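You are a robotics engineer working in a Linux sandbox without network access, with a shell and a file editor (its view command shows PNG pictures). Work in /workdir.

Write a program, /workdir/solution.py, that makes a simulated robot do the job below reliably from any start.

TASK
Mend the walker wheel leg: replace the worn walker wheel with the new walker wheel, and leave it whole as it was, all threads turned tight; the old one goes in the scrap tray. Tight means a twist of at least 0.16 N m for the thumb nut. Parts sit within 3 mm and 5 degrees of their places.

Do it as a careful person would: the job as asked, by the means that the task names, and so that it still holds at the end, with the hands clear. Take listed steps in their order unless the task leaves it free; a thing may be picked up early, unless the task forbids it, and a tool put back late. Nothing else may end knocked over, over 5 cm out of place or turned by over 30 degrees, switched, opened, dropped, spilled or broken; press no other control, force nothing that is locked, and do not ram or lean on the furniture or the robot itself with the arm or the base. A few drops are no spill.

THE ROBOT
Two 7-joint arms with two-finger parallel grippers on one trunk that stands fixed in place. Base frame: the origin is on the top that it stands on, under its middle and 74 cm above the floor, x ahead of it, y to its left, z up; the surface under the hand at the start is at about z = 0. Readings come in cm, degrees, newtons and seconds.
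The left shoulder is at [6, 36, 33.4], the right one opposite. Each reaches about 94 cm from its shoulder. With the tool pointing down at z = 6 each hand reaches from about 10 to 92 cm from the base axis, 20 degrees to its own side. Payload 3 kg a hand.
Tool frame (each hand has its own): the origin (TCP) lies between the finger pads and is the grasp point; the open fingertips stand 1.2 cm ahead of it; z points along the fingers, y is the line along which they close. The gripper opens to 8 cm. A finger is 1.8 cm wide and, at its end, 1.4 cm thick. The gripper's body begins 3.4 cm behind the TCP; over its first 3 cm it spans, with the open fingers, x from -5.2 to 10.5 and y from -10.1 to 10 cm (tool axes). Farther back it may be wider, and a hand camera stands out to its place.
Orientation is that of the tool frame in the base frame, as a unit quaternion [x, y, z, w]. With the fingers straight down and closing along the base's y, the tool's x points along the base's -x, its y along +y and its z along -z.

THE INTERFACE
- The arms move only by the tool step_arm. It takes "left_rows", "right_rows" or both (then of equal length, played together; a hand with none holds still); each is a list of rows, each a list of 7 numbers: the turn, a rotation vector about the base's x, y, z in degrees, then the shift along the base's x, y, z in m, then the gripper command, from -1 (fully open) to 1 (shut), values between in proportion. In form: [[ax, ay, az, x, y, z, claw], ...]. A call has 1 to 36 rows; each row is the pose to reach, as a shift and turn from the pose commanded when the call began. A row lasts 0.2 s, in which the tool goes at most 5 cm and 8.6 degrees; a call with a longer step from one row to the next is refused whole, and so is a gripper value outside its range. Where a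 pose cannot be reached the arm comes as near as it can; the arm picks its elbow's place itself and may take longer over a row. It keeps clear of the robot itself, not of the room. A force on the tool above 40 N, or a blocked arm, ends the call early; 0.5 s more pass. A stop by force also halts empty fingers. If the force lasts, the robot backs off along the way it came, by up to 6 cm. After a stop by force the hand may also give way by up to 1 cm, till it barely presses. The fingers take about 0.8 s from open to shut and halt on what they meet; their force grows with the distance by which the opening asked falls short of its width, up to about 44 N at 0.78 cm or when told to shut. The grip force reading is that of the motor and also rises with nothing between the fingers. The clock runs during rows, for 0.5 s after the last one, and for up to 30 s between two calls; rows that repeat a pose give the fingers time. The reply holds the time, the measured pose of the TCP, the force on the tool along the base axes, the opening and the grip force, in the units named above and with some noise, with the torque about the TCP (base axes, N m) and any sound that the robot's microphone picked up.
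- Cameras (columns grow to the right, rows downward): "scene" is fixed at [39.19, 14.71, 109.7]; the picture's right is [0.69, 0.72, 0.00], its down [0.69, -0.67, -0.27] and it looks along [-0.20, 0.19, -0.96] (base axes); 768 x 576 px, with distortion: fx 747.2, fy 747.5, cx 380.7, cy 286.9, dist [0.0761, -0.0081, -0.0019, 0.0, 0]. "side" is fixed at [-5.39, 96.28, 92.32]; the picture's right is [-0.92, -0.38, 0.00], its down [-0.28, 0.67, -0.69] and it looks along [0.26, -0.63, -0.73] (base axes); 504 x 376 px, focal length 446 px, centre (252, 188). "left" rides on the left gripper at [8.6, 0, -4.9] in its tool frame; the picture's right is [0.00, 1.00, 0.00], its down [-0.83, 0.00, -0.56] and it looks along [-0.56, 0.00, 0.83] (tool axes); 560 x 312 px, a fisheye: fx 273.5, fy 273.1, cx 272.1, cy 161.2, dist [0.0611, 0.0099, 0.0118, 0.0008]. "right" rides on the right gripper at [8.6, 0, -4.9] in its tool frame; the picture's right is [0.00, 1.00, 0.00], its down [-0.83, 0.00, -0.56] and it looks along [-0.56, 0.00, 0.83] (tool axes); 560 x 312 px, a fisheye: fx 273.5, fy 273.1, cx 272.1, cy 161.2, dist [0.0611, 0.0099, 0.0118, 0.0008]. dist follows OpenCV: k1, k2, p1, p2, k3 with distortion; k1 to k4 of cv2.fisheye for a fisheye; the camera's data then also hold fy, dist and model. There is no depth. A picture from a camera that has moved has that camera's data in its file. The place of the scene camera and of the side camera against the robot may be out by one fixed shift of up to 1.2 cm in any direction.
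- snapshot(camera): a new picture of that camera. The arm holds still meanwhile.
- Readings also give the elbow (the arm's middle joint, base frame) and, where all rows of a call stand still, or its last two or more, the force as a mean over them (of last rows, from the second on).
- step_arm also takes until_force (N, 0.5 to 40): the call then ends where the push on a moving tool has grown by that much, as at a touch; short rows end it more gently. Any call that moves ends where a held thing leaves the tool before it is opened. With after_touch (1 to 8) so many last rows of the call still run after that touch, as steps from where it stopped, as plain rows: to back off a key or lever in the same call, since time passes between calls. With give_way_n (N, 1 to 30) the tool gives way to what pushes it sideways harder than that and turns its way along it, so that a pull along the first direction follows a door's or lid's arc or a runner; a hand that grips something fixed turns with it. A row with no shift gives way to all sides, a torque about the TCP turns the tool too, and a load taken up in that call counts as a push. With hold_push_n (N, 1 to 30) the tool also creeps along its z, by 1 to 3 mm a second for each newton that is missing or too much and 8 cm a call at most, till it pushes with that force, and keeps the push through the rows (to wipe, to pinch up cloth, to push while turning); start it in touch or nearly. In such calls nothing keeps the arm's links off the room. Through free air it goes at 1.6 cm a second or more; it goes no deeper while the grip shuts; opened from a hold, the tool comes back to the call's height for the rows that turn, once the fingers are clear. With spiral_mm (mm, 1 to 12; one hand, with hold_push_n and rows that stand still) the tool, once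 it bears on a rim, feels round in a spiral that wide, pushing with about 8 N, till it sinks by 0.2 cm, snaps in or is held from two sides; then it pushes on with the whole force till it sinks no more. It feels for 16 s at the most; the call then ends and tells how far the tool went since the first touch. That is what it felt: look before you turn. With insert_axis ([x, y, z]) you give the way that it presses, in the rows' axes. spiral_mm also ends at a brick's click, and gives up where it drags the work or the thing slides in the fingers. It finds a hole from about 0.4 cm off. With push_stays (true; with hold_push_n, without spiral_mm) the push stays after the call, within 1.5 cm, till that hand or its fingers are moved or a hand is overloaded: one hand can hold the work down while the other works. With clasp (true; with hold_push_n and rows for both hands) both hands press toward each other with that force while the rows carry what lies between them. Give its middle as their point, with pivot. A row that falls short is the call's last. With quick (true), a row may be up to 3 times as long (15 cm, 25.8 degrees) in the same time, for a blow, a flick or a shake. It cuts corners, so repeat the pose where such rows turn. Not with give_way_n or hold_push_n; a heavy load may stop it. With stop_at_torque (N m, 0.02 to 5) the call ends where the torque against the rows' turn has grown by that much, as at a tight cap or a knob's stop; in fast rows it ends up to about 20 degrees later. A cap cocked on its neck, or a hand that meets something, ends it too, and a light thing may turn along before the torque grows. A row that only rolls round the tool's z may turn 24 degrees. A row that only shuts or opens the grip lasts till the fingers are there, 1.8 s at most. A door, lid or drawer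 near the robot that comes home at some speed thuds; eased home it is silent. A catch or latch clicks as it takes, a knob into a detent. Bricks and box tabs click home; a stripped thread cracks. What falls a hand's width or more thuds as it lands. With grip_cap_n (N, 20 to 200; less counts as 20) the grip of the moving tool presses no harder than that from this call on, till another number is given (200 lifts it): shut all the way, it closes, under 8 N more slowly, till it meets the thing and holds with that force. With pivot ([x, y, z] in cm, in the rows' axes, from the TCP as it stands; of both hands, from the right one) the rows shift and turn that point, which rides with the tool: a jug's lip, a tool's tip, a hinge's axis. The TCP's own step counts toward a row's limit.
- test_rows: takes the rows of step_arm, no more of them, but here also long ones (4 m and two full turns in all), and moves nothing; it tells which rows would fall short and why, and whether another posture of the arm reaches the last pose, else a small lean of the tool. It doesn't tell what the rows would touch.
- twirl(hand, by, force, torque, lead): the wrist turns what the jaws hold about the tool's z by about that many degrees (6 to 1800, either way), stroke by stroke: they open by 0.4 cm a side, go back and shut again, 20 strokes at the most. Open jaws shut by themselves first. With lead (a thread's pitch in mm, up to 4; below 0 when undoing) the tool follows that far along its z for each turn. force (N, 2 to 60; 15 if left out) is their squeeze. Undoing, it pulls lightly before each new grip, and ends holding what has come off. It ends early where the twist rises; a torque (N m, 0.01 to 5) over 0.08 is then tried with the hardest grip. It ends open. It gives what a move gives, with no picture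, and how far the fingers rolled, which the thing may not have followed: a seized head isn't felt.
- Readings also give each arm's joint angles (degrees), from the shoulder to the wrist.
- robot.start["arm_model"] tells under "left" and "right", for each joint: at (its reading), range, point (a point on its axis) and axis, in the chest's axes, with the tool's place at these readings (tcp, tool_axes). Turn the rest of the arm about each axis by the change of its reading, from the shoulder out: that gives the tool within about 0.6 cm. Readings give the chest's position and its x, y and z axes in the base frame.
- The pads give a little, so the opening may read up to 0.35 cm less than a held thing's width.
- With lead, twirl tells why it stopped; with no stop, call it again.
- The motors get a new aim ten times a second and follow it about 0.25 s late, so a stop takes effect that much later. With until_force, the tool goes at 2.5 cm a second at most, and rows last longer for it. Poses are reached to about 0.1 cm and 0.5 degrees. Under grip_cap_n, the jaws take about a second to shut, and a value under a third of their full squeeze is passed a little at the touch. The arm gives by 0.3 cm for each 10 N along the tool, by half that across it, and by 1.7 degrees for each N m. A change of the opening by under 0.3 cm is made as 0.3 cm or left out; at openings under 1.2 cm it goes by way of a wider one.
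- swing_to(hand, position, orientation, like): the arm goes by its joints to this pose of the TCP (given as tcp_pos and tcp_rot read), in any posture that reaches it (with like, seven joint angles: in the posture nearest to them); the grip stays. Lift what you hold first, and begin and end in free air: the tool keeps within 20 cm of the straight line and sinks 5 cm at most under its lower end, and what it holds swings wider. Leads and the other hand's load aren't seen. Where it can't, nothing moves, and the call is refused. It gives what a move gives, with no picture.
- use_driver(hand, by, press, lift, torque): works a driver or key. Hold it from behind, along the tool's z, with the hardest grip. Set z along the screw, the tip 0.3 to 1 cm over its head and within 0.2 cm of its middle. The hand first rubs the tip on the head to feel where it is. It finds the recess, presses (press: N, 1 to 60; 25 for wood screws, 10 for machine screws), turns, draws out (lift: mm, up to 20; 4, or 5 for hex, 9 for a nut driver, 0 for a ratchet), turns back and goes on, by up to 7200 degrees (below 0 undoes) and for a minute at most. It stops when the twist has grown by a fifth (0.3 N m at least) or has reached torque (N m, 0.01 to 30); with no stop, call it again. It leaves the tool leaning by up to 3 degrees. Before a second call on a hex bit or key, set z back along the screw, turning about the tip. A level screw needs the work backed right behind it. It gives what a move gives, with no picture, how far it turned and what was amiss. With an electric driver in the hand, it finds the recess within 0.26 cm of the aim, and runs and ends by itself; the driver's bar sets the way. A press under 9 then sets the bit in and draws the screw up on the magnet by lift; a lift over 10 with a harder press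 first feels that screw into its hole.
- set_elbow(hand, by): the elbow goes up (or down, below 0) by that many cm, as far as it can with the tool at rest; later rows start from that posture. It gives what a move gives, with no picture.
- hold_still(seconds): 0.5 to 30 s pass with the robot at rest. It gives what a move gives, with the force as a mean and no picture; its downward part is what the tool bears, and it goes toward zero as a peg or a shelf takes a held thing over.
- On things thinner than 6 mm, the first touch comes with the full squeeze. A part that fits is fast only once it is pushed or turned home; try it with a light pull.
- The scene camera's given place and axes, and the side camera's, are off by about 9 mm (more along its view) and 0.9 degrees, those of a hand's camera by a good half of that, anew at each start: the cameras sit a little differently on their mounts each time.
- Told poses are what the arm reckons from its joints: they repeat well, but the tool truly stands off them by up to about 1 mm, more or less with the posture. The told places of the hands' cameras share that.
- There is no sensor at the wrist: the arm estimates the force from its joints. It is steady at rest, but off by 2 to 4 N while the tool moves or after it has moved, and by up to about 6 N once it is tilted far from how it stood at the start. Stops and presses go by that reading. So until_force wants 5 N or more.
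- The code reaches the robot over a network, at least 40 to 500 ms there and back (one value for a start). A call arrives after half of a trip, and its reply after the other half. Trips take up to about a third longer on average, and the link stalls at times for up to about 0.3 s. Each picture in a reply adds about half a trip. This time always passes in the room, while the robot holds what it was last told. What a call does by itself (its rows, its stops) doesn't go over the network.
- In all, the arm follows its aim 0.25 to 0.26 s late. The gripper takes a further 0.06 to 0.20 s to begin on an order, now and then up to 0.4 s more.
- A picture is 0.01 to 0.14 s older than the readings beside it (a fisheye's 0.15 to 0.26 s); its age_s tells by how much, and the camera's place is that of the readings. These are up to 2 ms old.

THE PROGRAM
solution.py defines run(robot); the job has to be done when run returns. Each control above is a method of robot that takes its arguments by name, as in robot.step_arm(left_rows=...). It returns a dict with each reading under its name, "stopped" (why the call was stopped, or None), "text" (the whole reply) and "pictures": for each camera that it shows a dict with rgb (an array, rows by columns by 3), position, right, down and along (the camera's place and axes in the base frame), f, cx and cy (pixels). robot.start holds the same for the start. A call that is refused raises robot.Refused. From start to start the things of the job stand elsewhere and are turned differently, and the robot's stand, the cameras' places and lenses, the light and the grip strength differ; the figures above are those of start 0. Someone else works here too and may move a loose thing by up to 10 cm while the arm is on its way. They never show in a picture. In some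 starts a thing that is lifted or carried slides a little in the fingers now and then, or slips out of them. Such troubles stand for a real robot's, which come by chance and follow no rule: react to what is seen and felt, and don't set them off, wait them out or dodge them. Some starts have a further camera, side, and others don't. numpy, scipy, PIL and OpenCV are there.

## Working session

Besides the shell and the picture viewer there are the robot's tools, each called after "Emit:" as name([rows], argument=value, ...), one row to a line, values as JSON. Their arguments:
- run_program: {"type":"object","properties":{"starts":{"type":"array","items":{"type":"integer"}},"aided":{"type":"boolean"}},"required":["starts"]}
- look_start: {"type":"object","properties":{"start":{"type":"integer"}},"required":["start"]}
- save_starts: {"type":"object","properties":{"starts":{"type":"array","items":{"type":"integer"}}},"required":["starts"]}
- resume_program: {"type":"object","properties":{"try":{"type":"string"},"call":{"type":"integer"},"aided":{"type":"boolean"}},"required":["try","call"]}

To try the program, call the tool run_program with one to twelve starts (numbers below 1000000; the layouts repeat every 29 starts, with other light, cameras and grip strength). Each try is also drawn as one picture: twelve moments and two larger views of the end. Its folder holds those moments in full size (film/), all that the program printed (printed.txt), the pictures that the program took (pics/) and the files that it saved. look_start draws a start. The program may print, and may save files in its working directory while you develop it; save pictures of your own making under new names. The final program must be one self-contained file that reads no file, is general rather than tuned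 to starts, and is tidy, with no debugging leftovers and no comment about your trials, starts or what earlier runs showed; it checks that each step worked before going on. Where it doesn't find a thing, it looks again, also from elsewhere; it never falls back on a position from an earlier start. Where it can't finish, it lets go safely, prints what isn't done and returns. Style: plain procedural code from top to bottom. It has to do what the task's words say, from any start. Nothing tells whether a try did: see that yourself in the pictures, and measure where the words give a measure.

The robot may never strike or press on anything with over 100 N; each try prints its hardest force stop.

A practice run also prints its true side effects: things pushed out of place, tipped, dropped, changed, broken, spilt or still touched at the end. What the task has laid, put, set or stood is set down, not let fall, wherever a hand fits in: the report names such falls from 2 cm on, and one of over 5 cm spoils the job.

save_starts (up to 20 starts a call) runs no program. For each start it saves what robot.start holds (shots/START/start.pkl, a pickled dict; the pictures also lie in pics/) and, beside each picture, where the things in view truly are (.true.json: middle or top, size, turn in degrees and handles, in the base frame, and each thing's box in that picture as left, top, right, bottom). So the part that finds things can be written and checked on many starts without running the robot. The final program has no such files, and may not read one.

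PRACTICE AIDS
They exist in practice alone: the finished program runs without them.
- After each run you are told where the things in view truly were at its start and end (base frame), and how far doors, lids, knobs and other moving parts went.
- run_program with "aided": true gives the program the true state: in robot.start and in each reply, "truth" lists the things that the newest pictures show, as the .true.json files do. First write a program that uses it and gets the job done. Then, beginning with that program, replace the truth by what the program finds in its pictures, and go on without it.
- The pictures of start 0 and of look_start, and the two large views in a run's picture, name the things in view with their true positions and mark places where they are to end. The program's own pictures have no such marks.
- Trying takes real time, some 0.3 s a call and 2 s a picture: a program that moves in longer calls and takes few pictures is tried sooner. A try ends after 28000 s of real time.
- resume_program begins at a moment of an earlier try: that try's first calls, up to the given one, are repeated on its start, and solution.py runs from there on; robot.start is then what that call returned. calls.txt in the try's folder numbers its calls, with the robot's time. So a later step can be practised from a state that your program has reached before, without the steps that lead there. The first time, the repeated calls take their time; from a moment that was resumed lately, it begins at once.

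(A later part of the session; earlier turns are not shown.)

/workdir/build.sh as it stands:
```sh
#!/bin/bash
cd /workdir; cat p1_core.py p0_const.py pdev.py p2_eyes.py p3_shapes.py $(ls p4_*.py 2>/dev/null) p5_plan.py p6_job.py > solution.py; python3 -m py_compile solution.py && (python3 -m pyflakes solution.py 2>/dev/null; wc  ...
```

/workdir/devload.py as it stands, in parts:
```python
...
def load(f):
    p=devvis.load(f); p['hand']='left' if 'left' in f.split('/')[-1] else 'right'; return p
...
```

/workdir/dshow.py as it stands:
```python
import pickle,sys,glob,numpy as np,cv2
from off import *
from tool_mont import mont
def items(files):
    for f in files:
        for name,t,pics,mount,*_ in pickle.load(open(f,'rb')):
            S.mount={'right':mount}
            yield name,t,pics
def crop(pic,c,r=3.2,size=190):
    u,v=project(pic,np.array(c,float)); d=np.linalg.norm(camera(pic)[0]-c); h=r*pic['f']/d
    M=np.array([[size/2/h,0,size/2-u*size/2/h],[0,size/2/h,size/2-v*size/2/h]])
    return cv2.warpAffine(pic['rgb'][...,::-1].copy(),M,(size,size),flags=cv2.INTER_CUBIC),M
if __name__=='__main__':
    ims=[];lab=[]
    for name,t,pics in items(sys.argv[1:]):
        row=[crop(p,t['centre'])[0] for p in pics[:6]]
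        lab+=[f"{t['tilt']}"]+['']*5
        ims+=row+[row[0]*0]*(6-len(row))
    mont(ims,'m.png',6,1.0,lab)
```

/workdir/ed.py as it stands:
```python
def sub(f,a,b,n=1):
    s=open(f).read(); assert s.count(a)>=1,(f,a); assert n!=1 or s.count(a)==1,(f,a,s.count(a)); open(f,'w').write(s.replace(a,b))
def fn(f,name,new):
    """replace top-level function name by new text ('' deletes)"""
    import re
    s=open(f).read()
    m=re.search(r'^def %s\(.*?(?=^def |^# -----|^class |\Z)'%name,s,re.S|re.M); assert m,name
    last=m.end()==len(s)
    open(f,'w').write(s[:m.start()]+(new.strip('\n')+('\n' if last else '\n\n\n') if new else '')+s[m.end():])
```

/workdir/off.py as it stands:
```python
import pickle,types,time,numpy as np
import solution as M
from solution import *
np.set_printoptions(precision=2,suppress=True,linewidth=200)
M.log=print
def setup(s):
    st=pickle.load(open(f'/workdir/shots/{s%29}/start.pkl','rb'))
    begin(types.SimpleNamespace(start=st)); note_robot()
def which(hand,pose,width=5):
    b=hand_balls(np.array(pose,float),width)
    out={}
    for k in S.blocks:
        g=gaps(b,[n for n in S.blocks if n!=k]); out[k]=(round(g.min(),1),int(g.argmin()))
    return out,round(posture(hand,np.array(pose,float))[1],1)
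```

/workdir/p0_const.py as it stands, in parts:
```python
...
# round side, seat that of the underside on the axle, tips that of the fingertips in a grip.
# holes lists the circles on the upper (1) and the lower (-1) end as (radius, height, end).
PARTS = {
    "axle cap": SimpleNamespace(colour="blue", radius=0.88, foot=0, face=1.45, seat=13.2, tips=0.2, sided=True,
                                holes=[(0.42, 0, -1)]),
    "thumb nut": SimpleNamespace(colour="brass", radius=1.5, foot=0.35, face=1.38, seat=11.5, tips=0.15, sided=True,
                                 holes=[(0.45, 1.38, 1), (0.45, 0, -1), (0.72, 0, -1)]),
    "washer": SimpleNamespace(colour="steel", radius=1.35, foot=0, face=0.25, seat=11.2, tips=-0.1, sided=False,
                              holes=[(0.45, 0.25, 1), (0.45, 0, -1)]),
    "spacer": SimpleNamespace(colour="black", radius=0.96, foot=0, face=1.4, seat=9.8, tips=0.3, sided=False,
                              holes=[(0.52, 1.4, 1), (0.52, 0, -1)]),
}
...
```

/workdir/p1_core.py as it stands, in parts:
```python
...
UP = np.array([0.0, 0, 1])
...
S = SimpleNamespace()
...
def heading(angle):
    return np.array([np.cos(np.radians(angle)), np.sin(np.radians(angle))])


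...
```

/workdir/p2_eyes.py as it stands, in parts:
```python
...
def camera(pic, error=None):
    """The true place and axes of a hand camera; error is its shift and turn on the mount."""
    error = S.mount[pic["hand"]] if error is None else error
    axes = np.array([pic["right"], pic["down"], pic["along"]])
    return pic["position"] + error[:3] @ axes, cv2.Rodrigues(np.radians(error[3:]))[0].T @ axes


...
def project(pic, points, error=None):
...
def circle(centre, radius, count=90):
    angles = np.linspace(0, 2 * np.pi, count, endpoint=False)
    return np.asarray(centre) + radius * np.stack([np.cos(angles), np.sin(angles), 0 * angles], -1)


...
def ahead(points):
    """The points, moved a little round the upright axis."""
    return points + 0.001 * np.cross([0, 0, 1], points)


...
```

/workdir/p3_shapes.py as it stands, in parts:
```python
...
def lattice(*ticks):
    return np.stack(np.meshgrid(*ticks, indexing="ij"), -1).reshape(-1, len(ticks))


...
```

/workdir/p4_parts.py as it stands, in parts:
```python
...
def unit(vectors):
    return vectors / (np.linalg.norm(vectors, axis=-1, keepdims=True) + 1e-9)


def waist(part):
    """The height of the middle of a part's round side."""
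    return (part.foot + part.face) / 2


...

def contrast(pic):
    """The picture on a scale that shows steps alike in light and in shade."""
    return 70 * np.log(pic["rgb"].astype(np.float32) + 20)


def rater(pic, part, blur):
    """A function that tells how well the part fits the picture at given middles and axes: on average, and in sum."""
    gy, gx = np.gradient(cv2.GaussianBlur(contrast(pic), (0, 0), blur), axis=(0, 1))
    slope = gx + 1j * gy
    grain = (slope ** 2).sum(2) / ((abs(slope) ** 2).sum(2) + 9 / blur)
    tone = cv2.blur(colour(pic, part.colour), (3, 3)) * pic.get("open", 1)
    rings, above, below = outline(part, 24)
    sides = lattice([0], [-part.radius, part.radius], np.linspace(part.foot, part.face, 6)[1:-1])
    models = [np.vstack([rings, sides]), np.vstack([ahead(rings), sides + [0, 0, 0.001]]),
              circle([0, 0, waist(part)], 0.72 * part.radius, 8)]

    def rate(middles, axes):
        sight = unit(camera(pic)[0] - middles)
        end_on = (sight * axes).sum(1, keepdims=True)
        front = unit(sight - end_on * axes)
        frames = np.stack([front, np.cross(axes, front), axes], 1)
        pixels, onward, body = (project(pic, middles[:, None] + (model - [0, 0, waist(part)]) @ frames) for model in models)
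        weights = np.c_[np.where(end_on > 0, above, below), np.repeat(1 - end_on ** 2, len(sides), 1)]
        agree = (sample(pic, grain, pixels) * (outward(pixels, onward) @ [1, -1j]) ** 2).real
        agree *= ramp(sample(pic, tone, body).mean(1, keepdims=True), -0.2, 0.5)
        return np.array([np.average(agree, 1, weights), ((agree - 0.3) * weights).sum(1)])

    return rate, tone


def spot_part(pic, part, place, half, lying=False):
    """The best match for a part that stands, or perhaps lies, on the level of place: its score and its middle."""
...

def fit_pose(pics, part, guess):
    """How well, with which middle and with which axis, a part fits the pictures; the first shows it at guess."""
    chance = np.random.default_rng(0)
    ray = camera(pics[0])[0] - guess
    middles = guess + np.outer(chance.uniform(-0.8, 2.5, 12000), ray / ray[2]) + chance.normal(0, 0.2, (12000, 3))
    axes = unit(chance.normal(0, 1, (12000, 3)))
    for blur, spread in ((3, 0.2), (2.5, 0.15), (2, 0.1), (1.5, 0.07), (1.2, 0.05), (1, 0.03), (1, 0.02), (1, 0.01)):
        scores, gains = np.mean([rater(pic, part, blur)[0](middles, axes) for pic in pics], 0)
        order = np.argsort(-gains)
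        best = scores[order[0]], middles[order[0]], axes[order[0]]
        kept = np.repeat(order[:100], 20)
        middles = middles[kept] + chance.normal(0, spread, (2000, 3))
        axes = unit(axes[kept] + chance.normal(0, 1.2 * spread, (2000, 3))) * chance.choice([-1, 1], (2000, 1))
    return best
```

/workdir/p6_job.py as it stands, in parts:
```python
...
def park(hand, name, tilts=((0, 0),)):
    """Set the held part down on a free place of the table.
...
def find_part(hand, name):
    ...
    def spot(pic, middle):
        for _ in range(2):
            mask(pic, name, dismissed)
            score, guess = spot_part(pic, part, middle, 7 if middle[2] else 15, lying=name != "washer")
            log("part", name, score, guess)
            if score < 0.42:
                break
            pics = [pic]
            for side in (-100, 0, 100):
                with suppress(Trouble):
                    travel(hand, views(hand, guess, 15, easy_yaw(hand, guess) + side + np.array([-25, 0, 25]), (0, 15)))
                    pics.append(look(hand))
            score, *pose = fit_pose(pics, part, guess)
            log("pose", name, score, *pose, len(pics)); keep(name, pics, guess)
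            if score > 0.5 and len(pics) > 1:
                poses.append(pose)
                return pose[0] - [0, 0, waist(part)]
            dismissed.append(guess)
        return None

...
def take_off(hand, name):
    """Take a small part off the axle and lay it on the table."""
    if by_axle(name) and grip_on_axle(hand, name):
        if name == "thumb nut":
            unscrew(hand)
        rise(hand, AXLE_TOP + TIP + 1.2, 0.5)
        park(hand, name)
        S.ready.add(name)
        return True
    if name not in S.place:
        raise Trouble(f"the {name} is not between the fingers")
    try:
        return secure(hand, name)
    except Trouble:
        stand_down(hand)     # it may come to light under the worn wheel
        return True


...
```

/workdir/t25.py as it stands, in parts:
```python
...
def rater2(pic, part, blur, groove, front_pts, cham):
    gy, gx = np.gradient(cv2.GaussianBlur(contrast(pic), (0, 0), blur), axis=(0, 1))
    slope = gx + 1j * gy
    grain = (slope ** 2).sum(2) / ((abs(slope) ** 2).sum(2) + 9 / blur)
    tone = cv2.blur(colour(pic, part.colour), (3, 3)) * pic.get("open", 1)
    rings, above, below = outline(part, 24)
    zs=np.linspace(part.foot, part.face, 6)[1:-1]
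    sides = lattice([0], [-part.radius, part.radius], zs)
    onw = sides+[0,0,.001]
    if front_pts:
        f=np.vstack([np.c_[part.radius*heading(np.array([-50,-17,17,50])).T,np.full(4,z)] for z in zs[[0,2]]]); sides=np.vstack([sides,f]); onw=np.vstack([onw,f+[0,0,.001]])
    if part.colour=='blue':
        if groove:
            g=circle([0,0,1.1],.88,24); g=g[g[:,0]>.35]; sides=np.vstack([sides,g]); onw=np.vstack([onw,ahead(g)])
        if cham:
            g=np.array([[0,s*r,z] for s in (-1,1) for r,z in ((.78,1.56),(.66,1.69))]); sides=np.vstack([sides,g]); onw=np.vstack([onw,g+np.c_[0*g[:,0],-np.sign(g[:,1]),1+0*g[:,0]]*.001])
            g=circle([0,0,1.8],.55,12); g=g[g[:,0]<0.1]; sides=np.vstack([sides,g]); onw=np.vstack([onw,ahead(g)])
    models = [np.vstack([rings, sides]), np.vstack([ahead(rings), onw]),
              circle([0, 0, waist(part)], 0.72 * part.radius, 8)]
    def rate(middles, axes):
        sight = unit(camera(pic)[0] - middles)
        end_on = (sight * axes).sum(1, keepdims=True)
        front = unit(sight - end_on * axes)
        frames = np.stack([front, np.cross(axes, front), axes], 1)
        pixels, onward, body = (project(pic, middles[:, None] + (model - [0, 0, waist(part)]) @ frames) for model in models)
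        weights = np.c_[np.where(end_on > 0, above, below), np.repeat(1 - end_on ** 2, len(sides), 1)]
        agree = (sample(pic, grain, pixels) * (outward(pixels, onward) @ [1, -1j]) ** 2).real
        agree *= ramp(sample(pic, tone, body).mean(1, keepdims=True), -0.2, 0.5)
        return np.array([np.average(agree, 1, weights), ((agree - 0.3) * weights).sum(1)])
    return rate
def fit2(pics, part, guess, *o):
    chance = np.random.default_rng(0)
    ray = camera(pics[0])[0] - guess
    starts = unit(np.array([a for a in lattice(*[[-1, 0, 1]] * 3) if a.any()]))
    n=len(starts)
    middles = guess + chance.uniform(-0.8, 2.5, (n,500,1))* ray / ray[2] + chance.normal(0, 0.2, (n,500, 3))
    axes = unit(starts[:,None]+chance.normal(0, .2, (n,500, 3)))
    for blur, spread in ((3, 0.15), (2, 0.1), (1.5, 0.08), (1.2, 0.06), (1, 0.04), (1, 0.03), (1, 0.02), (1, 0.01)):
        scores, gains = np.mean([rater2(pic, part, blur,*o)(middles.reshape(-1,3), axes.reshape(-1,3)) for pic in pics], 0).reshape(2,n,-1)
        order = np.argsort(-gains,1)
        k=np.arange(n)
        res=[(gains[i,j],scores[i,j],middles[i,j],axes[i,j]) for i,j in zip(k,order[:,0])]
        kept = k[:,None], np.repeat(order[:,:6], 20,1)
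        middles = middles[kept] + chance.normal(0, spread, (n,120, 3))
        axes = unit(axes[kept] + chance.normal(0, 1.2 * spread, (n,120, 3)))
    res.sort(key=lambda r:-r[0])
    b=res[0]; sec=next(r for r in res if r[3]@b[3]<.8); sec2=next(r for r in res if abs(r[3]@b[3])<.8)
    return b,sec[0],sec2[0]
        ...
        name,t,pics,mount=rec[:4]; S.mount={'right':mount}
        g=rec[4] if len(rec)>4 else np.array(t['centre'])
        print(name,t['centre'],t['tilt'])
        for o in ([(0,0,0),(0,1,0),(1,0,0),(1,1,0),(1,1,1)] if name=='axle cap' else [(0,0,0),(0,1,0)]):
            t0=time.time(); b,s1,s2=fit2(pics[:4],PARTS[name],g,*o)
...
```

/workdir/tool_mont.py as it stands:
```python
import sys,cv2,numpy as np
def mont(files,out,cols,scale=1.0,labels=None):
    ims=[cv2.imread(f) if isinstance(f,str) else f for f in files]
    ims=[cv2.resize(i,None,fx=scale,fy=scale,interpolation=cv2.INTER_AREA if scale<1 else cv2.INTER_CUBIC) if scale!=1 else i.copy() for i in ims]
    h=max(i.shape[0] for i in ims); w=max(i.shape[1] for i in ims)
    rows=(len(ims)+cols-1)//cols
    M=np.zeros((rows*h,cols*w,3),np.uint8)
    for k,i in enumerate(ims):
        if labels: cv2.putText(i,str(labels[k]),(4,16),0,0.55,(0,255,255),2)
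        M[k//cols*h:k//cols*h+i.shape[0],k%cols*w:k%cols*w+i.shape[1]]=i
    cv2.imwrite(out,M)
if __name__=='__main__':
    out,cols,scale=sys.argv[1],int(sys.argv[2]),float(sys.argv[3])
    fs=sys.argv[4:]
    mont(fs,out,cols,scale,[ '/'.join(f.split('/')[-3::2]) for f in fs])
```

```bash
cd /workdir; sed -i 's/sec=next(r for r in res if r\[3\]@b\[3\]<.8); sec2=next(r for r in res if abs(r\[3\]@b\[3\])<.8)/sec=next((r for r in res if r[3]@b[3]<-.8),[-9]); sec2=next((r for r in res if abs(r[3]@b[3])<.8),[-9])/' t25.py; python3 t25.py
```

```text
thumb nut [19.7, 7.9, 1.2] 158
    (0, 0, 0) gain 29.2 flip 22.5 other -9.0 score 0.80 [19.68  7.79  1.09] [ 0.35 -0.   -0.94] 5.9s
    (0, 1, 0) gain 28.4 flip 22.4 other -9.0 score 0.77 [19.68  7.78  1.06] [ 0.37 -0.04 -0.93] 5.8s
spacer [11.5, -4.7, 0.7] 180
    (0, 0, 0) gain 25.2 flip 25.1 other 10.7 score 0.85 [11.46 -4.79  0.77] [-0.01  0.07 -1.  ] 3.8s
    (0, 1, 0) gain 25.1 flip 24.7 other 10.9 score 0.84 [11.46 -4.79  0.7 ] [-0.   -0.08  1.  ] 4.4s
thumb nut [54.0, -6.1, 0.7] 0
    (0, 0, 0) gain 26.8 flip 22.3 other -9.0 score 0.88 [53.95 -6.19  0.85] [-0.05  0.08  1.  ] 5.0s
    (0, 1, 0) gain 26.5 flip 22.4 other 1.2 score 0.86 [53.94 -6.17  0.94] [-0.04  0.06  1.  ] 5.4s
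axle cap [47.9, 0.0, 0.9] 0
    (0, 0, 0) gain 22.7 flip 18.6 other 10.7 score 0.95 [47.83 -0.14  0.77] [-0.02  0.05  1.  ] 3.8s
    (0, 1, 0) gain 22.3 flip 18.6 other 8.5 score 0.92 [47.82 -0.14  0.8 ] [-0.02  0.04  1.  ] 3.8s
    (1, 0, 0) gain 23.2 flip 19.6 other 14.5 score 0.93 [47.82 -0.13  0.79] [-0.01  0.05  1.  ] 3.7s
    (1, 1, 0) gain 23.0 flip 19.4 other 12.6 score 0.90 [47.81 -0.13  0.79] [-0.02  0.04  1.  ] 4.2s
    (1, 1, 1) gain 23.0 flip 18.5 other 7.8 score 0.87 [47.83 -0.15  0.85] [-0.02  0.04  1.  ] 5.7s
spacer [24.0, -0.1, 0.7] 0
    (0, 0, 0) gain 30.0 flip 29.9 other 9.1 score 0.95 [23.98 -0.15  0.67] [-0.01 -0.04 -1.  ] 5.0s
    (0, 1, 0) gain 29.5 flip 29.4 other 9.1 score 0.92 [23.98 -0.15  0.68] [-0.   -0.05 -1.  ] 4.1s
spacer [15.8, 1.9, 0.7] 0
    (0, 0, 0) gain 30.0 flip 30.0 other 9.1 score 0.94 [15.71  1.86  0.68] [0.01 0.04 1.  ] 3.7s
    (0, 1, 0) gain 29.6 flip 29.3 other 8.6 score 0.92 [15.71  1.84  0.73] [-0.01  0.01  1.  ] 4.1s
thumb nut [54.0, -6.1, 0.7] 0
    (0, 0, 0) gain 26.3 flip 23.4 other 5.6 score 0.87 [53.97 -6.14  0.88] [-0.09  0.06  0.99] 5.1s
    (0, 1, 0) gain 26.0 flip 23.3 other 3.9 score 0.85 [53.95 -6.17  0.83] [-0.02 -0.    1.  ] 5.3s
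thumb nut [57.6, -20.7, 1.5] 90
    (0, 0, 0) gain 20.6 flip 16.9 other 4.2 score 0.66 [ 57.55 -20.57   1.38] [ 0.2   0.98 -0.01] 4.7s
    (0, 1, 0) gain 20.5 flip 16.8 other 3.5 score 0.61 [ 57.57 -20.57   1.48] [0.17 0.98 0.01] 5.0s
thumb nut [16.1, 13.9, 0.7] 180
    (0, 0, 0) gain 31.9 flip 25.5 other 5.0 score 0.84 [16.01 13.86  0.37] [-0.02 -0.01 -1.  ] 4.6s
    (0, 1, 0) gain 31.1 flip 24.5 other 3.9 score 0.81 [16.08 13.83  0.46] [ 0.08  0.03 -1.  ] 5.2s
thumb nut [9.9, 16.0, 0.7] 180
    (0, 0, 0) gain 28.8 flip 24.4 other -9.0 score 0.80 [ 9.82 15.9   0.42] [ 0.03 -0.06 -1.  ] 5.3s
    (0, 1, 0) gain 28.7 flip 24.1 other -9.0 score 0.79 [ 9.82 15.93  0.45] [-0.05 -0.02 -1.  ] 5.4s
thumb nut [58.5, -19.7, 1.5] 90
    (0, 0, 0) gain 2.0 flip 1.4 other 0.9 score 0.33 [34.52  7.1   8.94] [-1.    0.1   0.02] 5.0s
    (0, 1, 0) gain -0.7 flip -1.7 other -0.7 score 0.28 [34.5   7.12  8.14] [-1.    0.03 -0.  ] 5.1s
thumb nut [58.5, -19.7, 1.5] 90
    (0, 0, 0) gain 4.3 flip 0.2 other 1.8 score 0.36 [37.7   6.13 10.65] [-0.5  -0.76 -0.4 ] 4.3s
    (0, 1, 0) gain 2.7 flip -0.6 other -0.5 score 0.33 [37.68  6.11 10.63] [-0.49 -0.77 -0.41] 4.7s
thumb nut [58.5, -19.7, 1.5] 90
    (0, 0, 0) gain -7.5 flip -7.5 other -7.6 score 0.17 [48.79  6.2   2.99] [0.64 0.76 0.07] 4.7s
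    (0, 1, 0) gain -8.4 flip -11.4 other -8.9 score 0.15 [48.73  5.19  2.45] [ 0.83 -0.07  0.55] 4.7s
thumb nut [58.5, -19.7, 1.5] 90
    (0, 0, 0) gain -4.2 flip -8.6 other -7.1 score 0.20 [50.16  6.09  3.35] [0.84 0.17 0.52] 5.1s
    (0, 1, 0) gain -9.2 flip -9.8 other -9.5 score 0.15 [49.51  5.6   3.4 ] [0.62 0.78 0.1 ] 5.8s
thumb nut [58.5, -19.7, 1.5] 90
    (0, 0, 0) gain 15.0 flip 11.8 other 4.3 score 0.54 [ 58.49 -19.68   1.46] [ 0.31  0.95 -0.04] 5.0s
    (0, 1, 0) gain 16.3 flip 13.5 other 3.3 score 0.54 [ 58.5  -19.66   1.41] [ 0.28  0.96 -0.03] 5.7s
thumb nut [59.9, -4.2, 0.7] 0
    (0, 0, 0) gain 29.0 flip 25.4 other -9.0 score 0.93 [59.83 -4.28  0.95] [-0.05 -0.01  1.  ] 5.8s
    (0, 1, 0) gain 28.7 flip 25.2 other -9.0 score 0.90 [59.84 -4.29  0.94] [-0.06 -0.02  1.  ] 6.0s
axle cap [47.9, 0.0, 0.9] 0
    (0, 0, 0) gain 22.7 flip 19.9 other 10.1 score 0.96 [47.87 -0.12  0.71] [0.   0.02 1.  ] 4.4s
    (0, 1, 0) gain 22.4 flip 19.6 other 8.7 score 0.92 [47.84 -0.14  0.79] [-0.01  0.05  1.  ] 4.7s
    (1, 0, 0) gain 23.2 flip 20.6 other 12.5 score 0.94 [47.85 -0.11  0.74] [0.   0.02 1.  ] 4.8s
    (1, 1, 0) gain 22.8 flip 20.5 other 10.9 score 0.91 [47.85 -0.13  0.78] [-0.02  0.01  1.  ] 5.1s
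    (1, 1, 1) gain 22.8 flip 19.6 other 8.0 score 0.88 [47.85 -0.11  0.79] [-0.01  0.01  1.  ] 5.4s
axle cap [57.7, -20.6, 0.9] 88
    (0, 0, 0) gain 18.8 flip 14.8 other 13.7 score 0.66 [ 57.59 -20.88   0.93] [ 0.24  0.97 -0.08] 4.0s
    (0, 1, 0) gain 20.6 flip 17.6 other 11.4 score 0.65 [ 57.58 -20.87   0.91] [ 0.27  0.96 -0.08] 4.5s
    (1, 0, 0) gain 14.1 flip -9.0 other 13.2 score 0.53 [ 57.58 -20.88   0.93] [ 0.25  0.97 -0.07] 4.3s
    (1, 1, 0) gain 15.9 flip 9.8 other 11.5 score 0.53 [ 57.56 -20.86   0.9 ] [ 0.26  0.96 -0.07] 5.0s
    (1, 1, 1) gain 14.5 flip 10.4 other 12.0 score 0.49 [ 57.54 -20.83   0.83] [ 0.25  0.97 -0.07] 5.6s
axle cap [59.8, -25.9, 0.9] 88
    (0, 0, 0) gain 21.4 flip 18.9 other 13.3 score 0.71 [ 59.53 -26.09   0.9 ] [ 0.77  0.64 -0.03] 3.9s
    (0, 1, 0) gain 24.5 flip 21.8 other 12.4 score 0.71 [ 59.54 -26.1    0.95] [ 0.77  0.64 -0.04] 4.2s
    (1, 0, 0) gain 18.9 flip 10.1 other 13.2 score 0.61 [ 59.53 -26.07   0.86] [ 0.76  0.65 -0.04] 3.8s
    (1, 1, 0) gain 22.0 flip 14.0 other 12.5 score 0.63 [ 59.54 -26.11   0.91] [ 0.75  0.66 -0.04] 3.6s
    (1, 1, 1) gain 21.5 flip 15.3 other 12.5 score 0.58 [ 59.56 -26.1    0.92] [ 0.77  0.64 -0.03] 4.5s
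axle cap [13.8, 15.4, 0.9] 88
    (0, 0, 0) gain 18.7 flip 18.6 other 13.8 score 0.71 [13.93 15.41  0.93] [ 0.95  0.31 -0.01] 3.5s
    (0, 1, 0) gain 20.8 flip 19.6 other 12.8 score 0.69 [13.95 15.39  0.93] [0.94 0.33 0.01] 3.5s
    (1, 0, 0) gain 15.9 flip 10.5 other 13.9 score 0.59 [13.93 15.42  0.89] [-0.94 -0.34  0.05] 3.5s
    (1, 1, 0) gain 17.0 flip 12.7 other 12.8 score 0.57 [13.94 15.46  0.88] [-0.94 -0.33  0.02] 3.8s
    (1, 1, 1) gain 19.4 flip 14.1 other 12.6 score 0.57 [13.95 15.37  0.87] [-0.94 -0.32  0.05] 4.6s
spacer [24.0, -0.1, 0.7] 0
    (0, 0, 0) gain 29.4 flip 29.4 other 8.3 score 0.94 [23.98 -0.22  0.74] [-0.02  0.06  1.  ] 4.9s
    (0, 1, 0) gain 29.1 flip 28.9 other 8.7 score 0.91 [24.   -0.21  0.72] [-0.04  0.07  1.  ] 5.6s
spacer [20.0, 1.9, 0.7] 0
    (0, 0, 0) gain 29.9 flip 29.9 other 11.6 score 0.95 [19.96  1.71  0.71] [ 0.03 -0.08 -1.  ] 4.9s
    (0, 1, 0) gain 29.6 flip 29.4 other 11.8 score 0.92 [20.01  1.76  0.67] [-0.07  0.02  1.  ] 4.8s
```

```bash
cd /workdir; cat > t26.py <<'E'
from dshow import *
recs=[r for r in pickle.load(open('drops/031.pkl','rb')) if r[0]=='axle cap'][1:]
poses=[([57.58,-20.87,.91],[.26,.96,-.04]),([59.54,-26.1,.92],[.77,.64,-.04]),([13.94,15.42,.89],[-.94,-.34,0.0])]
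ims=[]
for (name,t,pics,mount,g),(m,a) in zip(recs,poses):
    S.mount={'right':mount}; m=np.array(m); a=unit(np.array(a)); e=unit(np.cross(a,UP)); F=np.array([e,np.cross(a,e),a])
    for p in pics:
        im,M_=crop(p,m,1.5,360)
        for r,z,c in ((.88,0,(0,255,0)),(.88,1.45,(0,255,0)),(.88,1.0,(0,0,255)),(.42,0,(0,255,255)),(.55,1.8,(255,255,255))):
            for q in project(p,m+(circle([0,0,z-.725],r,24))@F):
                cv2.circle(im,tuple(np.int32(M_@[*q,1])),1,c,-1)
        ims.append(im)
mont(ims,'m.png',4,1.0,['']*12)
E
python3 t26.py
```

```text
(no output)
```

View /workdir/m.png

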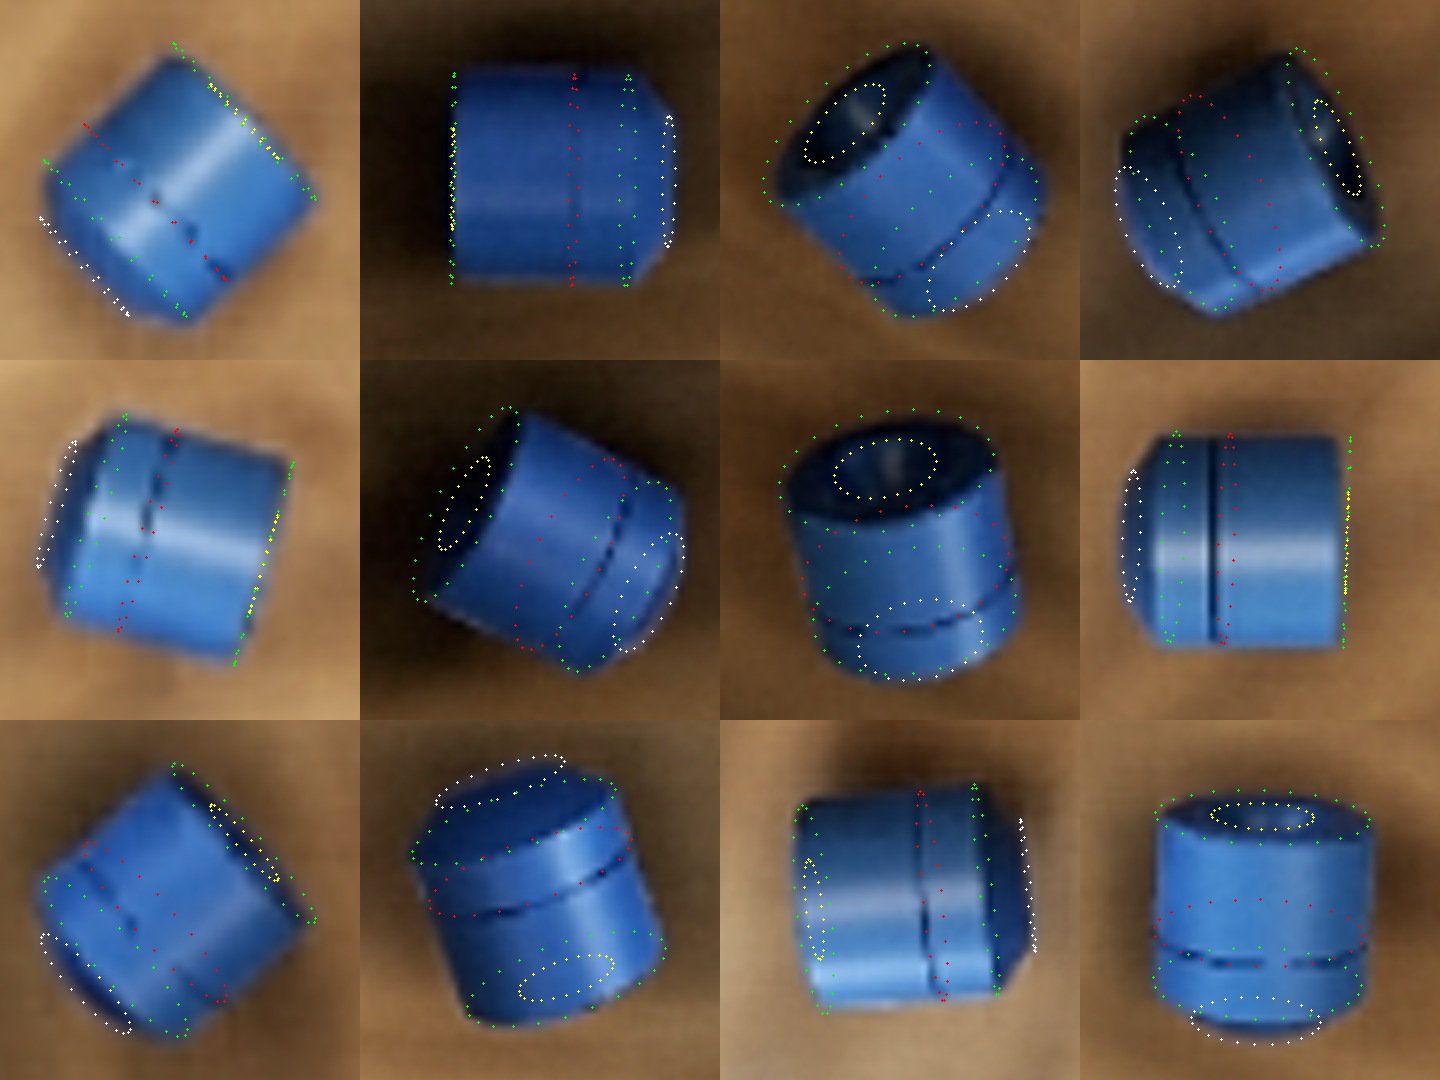

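```bash
cd /workdir; python3 - <<'E'
s=open('t25.py').read()
s=s.replace("        if cham:\n","        if cham&1:\n").replace("            g=circle([0,0,1.8],.55,12)","        if cham&2:\n            g=circle([0,0,1.8],.55,12)").replace("g=circle([0,0,1.1],.88,24)","g=circle([0,0,groove],.88,24)")
s=s.replace("[(0,0,0),(0,1,0),(1,0,0),(1,1,0),(1,1,1)]","[(0,1,1),(0,1,2),(0,1,3),(0,0,2),(0.93,1,0)]").replace("        g=rec[4]","        if name!='axle cap': continue\n        g=rec[4]")
open('t25.py','w').write(s)
E
python3 t25.py
```

```text
axle cap [47.9, 0.0, 0.9] 0
    (0, 1, 1) gain 22.1 flip 18.3 other 10.5 score 0.90 [47.84 -0.14  0.82] [-0.02  0.04  1.  ] 4.9s
    (0, 1, 2) gain 22.5 flip 17.8 other 8.4 score 0.90 [47.81 -0.15  0.8 ] [-0.02  0.03  1.  ] 4.9s
    (0, 1, 3) gain 22.4 flip 17.6 other 10.1 score 0.88 [47.83 -0.14  0.83] [-0.01  0.03  1.  ] 5.1s
    (0, 0, 2) gain 22.8 flip 18.0 other 10.3 score 0.93 [47.82 -0.13  0.76] [-0.02  0.05  1.  ] 4.1s
    (0.93, 1, 0) gain 22.3 flip 19.0 other 13.8 score 0.89 [47.82 -0.14  0.73] [-0.01  0.04  1.  ] 4.8s
axle cap [47.9, 0.0, 0.9] 0
    (0, 1, 1) gain 22.1 flip 19.3 other 10.5 score 0.90 [47.84 -0.14  0.78] [-0.    0.04  1.  ] 4.5s
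    (0, 1, 2) gain 22.6 flip 19.2 other 9.2 score 0.90 [47.84 -0.14  0.77] [0.02 0.04 1.  ] 4.7s
    (0, 1, 3) gain 22.3 flip 19.0 other 10.5 score 0.89 [47.85 -0.11  0.78] [-0.01  0.01  1.  ] 4.9s
    (0, 0, 2) gain 22.9 flip 19.4 other 10.3 score 0.94 [47.85 -0.13  0.76] [-0.01  0.02  1.  ] 4.5s
    (0.93, 1, 0) gain 22.4 flip 20.0 other 10.9 score 0.90 [47.83 -0.11  0.71] [-0.01  0.    1.  ] 5.2s
axle cap [57.7, -20.6, 0.9] 88
    (0, 1, 1) gain 22.5 flip 18.5 other 11.9 score 0.65 [ 57.56 -20.86   0.93] [ 0.24  0.97 -0.08] 4.8s
    (0, 1, 2) gain 20.2 flip 17.2 other 11.6 score 0.60 [ 57.58 -20.88   0.91] [ 0.25  0.97 -0.07] 5.0s
    (0, 1, 3) gain 21.2 flip 18.3 other 11.7 score 0.60 [ 57.57 -20.88   0.91] [ 0.25  0.96 -0.08] 5.5s
    (0, 0, 2) gain 18.8 flip 14.4 other 13.4 score 0.62 [ 57.56 -20.87   0.93] [ 0.24  0.97 -0.08] 4.7s
    (0.93, 1, 0) gain 17.5 flip 9.3 other 11.5 score 0.56 [ 57.55 -20.86   0.9 ] [ 0.23  0.97 -0.08] 5.8s
axle cap [59.8, -25.9, 0.9] 88
    (0, 1, 1) gain 25.4 flip 22.6 other 12.0 score 0.70 [ 59.55 -26.1    0.93] [ 0.76  0.65 -0.03] 7.0s
    (0, 1, 2) gain 22.6 flip 22.3 other 13.0 score 0.64 [ 59.54 -26.1    0.94] [ 0.77  0.64 -0.04] 7.8s
    (0, 1, 3) gain 23.1 flip 22.9 other 12.4 score 0.63 [ 59.56 -26.1    0.93] [ 0.77  0.64 -0.02] 5.8s
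    (0, 0, 2) gain 19.5 flip 18.8 other 13.5 score 0.63 [ 59.53 -26.05   0.91] [ 0.77  0.64 -0.03] 4.5s
    (0.93, 1, 0) gain 21.5 flip 14.1 other 12.3 score 0.62 [ 59.57 -26.11   0.93] [ 0.76  0.65 -0.02] 4.9s
axle cap [13.8, 15.4, 0.9] 88
    (0, 1, 1) gain 22.1 flip 21.8 other 12.4 score 0.68 [13.96 15.39  0.92] [0.94 0.34 0.03] 4.0s
    (0, 1, 2) gain 20.6 flip 19.6 other 12.6 score 0.64 [13.96 15.4   0.92] [0.95 0.32 0.03] 4.8s
    (0, 1, 3) gain 22.2 flip 21.8 other 12.3 score 0.65 [13.93 15.46  0.96] [-0.94 -0.33  0.02] 4.3s
    (0, 0, 2) gain 18.9 flip 18.3 other 13.3 score 0.66 [13.93 15.41  0.92] [-0.95 -0.31  0.01] 3.9s
    (0.93, 1, 0) gain 17.5 flip 12.7 other 12.9 score 0.58 [13.97 15.38  0.89] [-0.95 -0.32  0.02] 4.2s
```

```bash
cd /workdir; python3 - <<'E'
from ed import *
sub('p0_const.py','''holes=[(0.42, 0, -1)]),''','''holes=[(0.42, 0, -1)], grooves=[0.95]),''')
sub('p0_const.py','''(0.72, 0, -1)]),''','''(0.72, 0, -1)], grooves=[]),''')
sub('p0_const.py','''[(0.45, 0.25, 1), (0.45, 0, -1)]),''','''[(0.45, 0.25, 1), (0.45, 0, -1)], grooves=[]),''')
sub('p0_const.py','''[(0.52, 1.4, 1), (0.52, 0, -1)]),''','''[(0.52, 1.4, 1), (0.52, 0, -1)], grooves=[]),''')
sub('p0_const.py','''# holes lists the circles on the upper (1) and the lower (-1) end as (radius, height, end).''',
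'''# holes lists the circles on the upper (1) and the lower (-1) end as (radius, height, end), and
# grooves the heights of those round the side.''')
sub('p4_parts.py','''    sides = lattice([0], [-part.radius, part.radius], np.linspace(part.foot, part.face, 6)[1:-1])
    models = [np.vstack([rings, sides]), np.vstack([ahead(rings), sides + [0, 0, 0.001]]),
              circle([0, 0, waist(part)], 0.72 * part.radius, 8)]
''','''    heights = np.linspace(part.foot, part.face, 6)[1:-1]
    lines = on_side(part, [*product((-90, 90), heights), *product((-50, -17, 17, 50), heights[::2])])
    grooves = on_side(part, product(range(-60, 61, 15), part.grooves))
    models = [np.vstack([rings, grooves, lines]), np.vstack([ahead(rings), ahead(grooves), lines + 0.001 * UP]),
              circle([0, 0, waist(part)], 0.72 * part.radius, 8)]
''')
sub('p4_parts.py','np.repeat(1 - end_on ** 2, len(sides), 1)','np.repeat(1 - end_on ** 2, len(grooves) + len(lines), 1)')
sub('p4_parts.py','''def contrast(pic):''','''def on_side(part, places):
    """The points of a part's round side at these (angle, height)."""
    return np.reshape([[*part.radius * heading(angle), z] for angle, z in places], (-1, 3))


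def contrast(pic):''')
fn('p4_parts.py','fit_pose','''
def fit_pose(pics, part, guess):
    """How well, with which middle and with which axis, a part fits the pictures; the first shows it at guess.

    One swarm of trial poses starts from each of many directions of the axis.
    """
    chance = np.random.default_rng(0)
    ray = camera(pics[0])[0] - guess
    starts = unit(np.array([axis for axis in product((-1, 0, 1), repeat=3) if any(axis)]))
    swarms, shape = np.arange(len(starts))[:, None], (len(starts), 500)
    middles = guess + chance.uniform(-0.8, 2.5, (*shape, 1)) * ray / ray[2] + chance.normal(0, 0.2, (*shape, 3))
    axes = unit(starts[:, None] + chance.normal(0, 0.2, middles.shape))
    for blur, spread in ((3, 0.15), (2, 0.1), (1.5, 0.08), (1.2, 0.06), (1, 0.04), (1, 0.03), (1, 0.02), (1, 0.01)):
        rates = [rater(pic, part, blur)[0](middles.reshape(-1, 3), axes.reshape(-1, 3)) for pic in pics]
        scores, gains = np.mean(rates, 0).reshape(2, len(starts), -1)
        at = np.unravel_index(gains.argmax(), gains.shape)
        best = scores[at], middles[at], axes[at]
        kept = swarms, np.repeat(np.argsort(-gains, 1)[:, :6], 20, 1)
        middles = middles[kept] + chance.normal(0, spread, middles[kept].shape)
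        axes = unit(axes[kept] + chance.normal(0, 1.2 * spread, middles.shape))
    return best
''')
sub('p6_job.py','if score < 0.42:','if score < 0.35:')
sub('p6_job.py','if score > 0.5 and len(pics) > 1:','if score > 0.45 and len(pics) > 1:')
E
./build.sh; cat > t27.py <<'E'
from dshow import *
import time
for f in sys.argv[1:]:
    for rec in pickle.load(open(f,'rb')):
        name,t,pics,mount=rec[:4]; S.mount={'right':mount}
        g=rec[4] if len(rec)>4 else np.array(t['centre'])
        part=PARTS[name]; pics[0].pop('open',None)
        t0=time.time(); s,at=spot_part(pics[0],part,g*[1,1,0],15,name!='washer'); t1=time.time()
        print(name,t and (t['centre'],t['tilt']),'spot %.2f'%s,at,'%.1fs'%(t1-t0),*fit_pose(pics[:4],part,g),'%.1fs'%(time.time()-t1))
E
python3 t27.py drops/026.pkl drops/030.pkl drops/031.pkl
```

```text
1606 solution.py
thumb nut ([19.7, 7.9, 1.2], 158) spot 0.61 [19.37  7.79  0.86] 1.5s 0.7749077698180739 [19.68  7.78  1.06] [ 0.37 -0.04 -0.93] 5.2s
spacer ([11.5, -4.7, 0.7], 180) spot 0.77 [11.41 -4.79  0.7 ] 0.5s 0.8362405602712806 [11.46 -4.79  0.7 ] [-0.   -0.08  1.  ] 4.0s
thumb nut ([54.0, -6.1, 0.7], 0) spot 0.85 [53.88 -6.14  0.86] 3.5s 0.8632964566250347 [53.94 -6.17  0.94] [-0.04  0.06  1.  ] 4.3s
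axle cap ([47.9, 0.0, 0.9], 0) spot 0.87 [47.89 -0.22  0.72] 0.1s 0.8886226797914891 [47.83 -0.14  0.85] [-0.01  0.03  1.  ] 3.5s
spacer ([24.0, -0.1, 0.7], 0) spot 0.89 [23.96 -0.1   0.7 ] 0.6s 0.9229677724145484 [23.98 -0.15  0.68] [-0.   -0.05 -1.  ] 3.6s
spacer ([15.8, 1.9, 0.7], 0) spot 0.92 [15.68  1.83  0.7 ] 0.7s 0.9169659277826017 [15.71  1.84  0.73] [-0.01  0.01  1.  ] 3.8s
thumb nut ([54.0, -6.1, 0.7], 0) spot 0.84 [53.85 -6.17  0.86] 3.8s 0.8522594415038937 [53.95 -6.17  0.83] [-0.02 -0.    1.  ] 4.4s
thumb nut ([57.6, -20.7, 1.5], 90) spot 0.47 [ 57.82 -20.48   0.86] 1.2s 0.6147723232392266 [ 57.57 -20.57   1.48] [0.17 0.98 0.01] 4.3s
thumb nut ([16.1, 13.9, 0.7], 180) spot 0.84 [16.03 13.8   0.86] 3.0s 0.8121191315109693 [16.08 13.83  0.46] [ 0.08  0.03 -1.  ] 5.5s
thumb nut ([9.9, 16.0, 0.7], 180) spot 0.84 [ 9.84 15.88  0.86] 2.9s 0.7864584868812781 [ 9.82 15.93  0.45] [-0.05 -0.02 -1.  ] 5.3s
thumb nut ([58.5, -19.7, 1.5], 90) spot 0.59 [36.21 -0.29  0.86] 1.4s 0.34511723948792733 [34.53  6.85  8.58] [-1.    0.07  0.  ] 4.8s
thumb nut ([58.5, -19.7, 1.5], 90) spot 0.54 [36.03  8.36  0.86] 1.5s 0.33293271447499406 [37.67  6.15 10.69] [-0.58 -0.72 -0.38] 4.6s
thumb nut ([58.5, -19.7, 1.5], 90) spot 0.53 [46.46  8.41  0.86] 0.9s 0.14723852323747608 [48.73  5.19  2.45] [ 0.83 -0.07  0.55] 4.9s
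thumb nut ([58.5, -19.7, 1.5], 90) spot 0.53 [46.76  8.17  0.86] 0.9s 0.13977152039302201 [48.48  5.42  2.18] [ 0.85 -0.02  0.53] 5.0s
thumb nut ([58.5, -19.7, 1.5], 90) spot 0.48 [ 58.75 -19.86   0.86] 0.9s 0.5356670841705552 [ 58.5  -19.66   1.41] [ 0.28  0.96 -0.03] 5.4s
thumb nut ([59.9, -4.2, 0.7], 0) spot 0.96 [59.76 -4.22  0.86] 2.7s 0.9040486177585622 [59.84 -4.29  0.94] [-0.06 -0.02  1.  ] 4.8s
axle cap ([47.9, 0.0, 0.9], 0) spot 0.91 [47.89 -0.06  0.72] 0.2s 0.8965476767024846 [47.87 -0.12  0.79] [-0.03 -0.    1.  ] 4.1s
axle cap ([57.7, -20.6, 0.9], 88) spot 0.70 [ 57.57 -20.81   0.72] 0.1s 0.5547871111598974 [ 57.57 -20.86   0.87] [ 0.23  0.97 -0.08] 4.2s
axle cap ([59.8, -25.9, 0.9], 88) spot 0.67 [ 59.49 -26.04   0.72] 0.1s 0.6240261700183813 [ 59.54 -26.07   0.86] [ 0.76  0.65 -0.02] 3.9s
axle cap ([13.8, 15.4, 0.9], 88) spot 0.79 [13.82 15.46  0.72] 0.2s 0.5813040725477041 [13.97 15.37  0.9 ] [-0.94 -0.33  0.03] 4.3s
spacer ([24.0, -0.1, 0.7], 0) spot 0.87 [23.87 -0.19  0.7 ] 0.9s 0.9146218471309999 [24.   -0.21  0.72] [-0.04  0.07  1.  ] 5.4s
spacer ([20.0, 1.9, 0.7], 0) spot 0.90 [20.03  1.73  0.7 ] 1.2s 0.9242108295003314 [20.01  1.76  0.67] [-0.07  0.02  1.  ] 5.3s
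```

```bash
cd /workdir; python3 - <<'E'
from ed import *
sub('p6_job.py','''            park(hand, name)
            S.ready.add(name)
            return False
    S.doubts = 0''','''            park(hand, name)
            return False
    S.doubts = 0''')
E
./build.sh
```

```text
1605 solution.py
```

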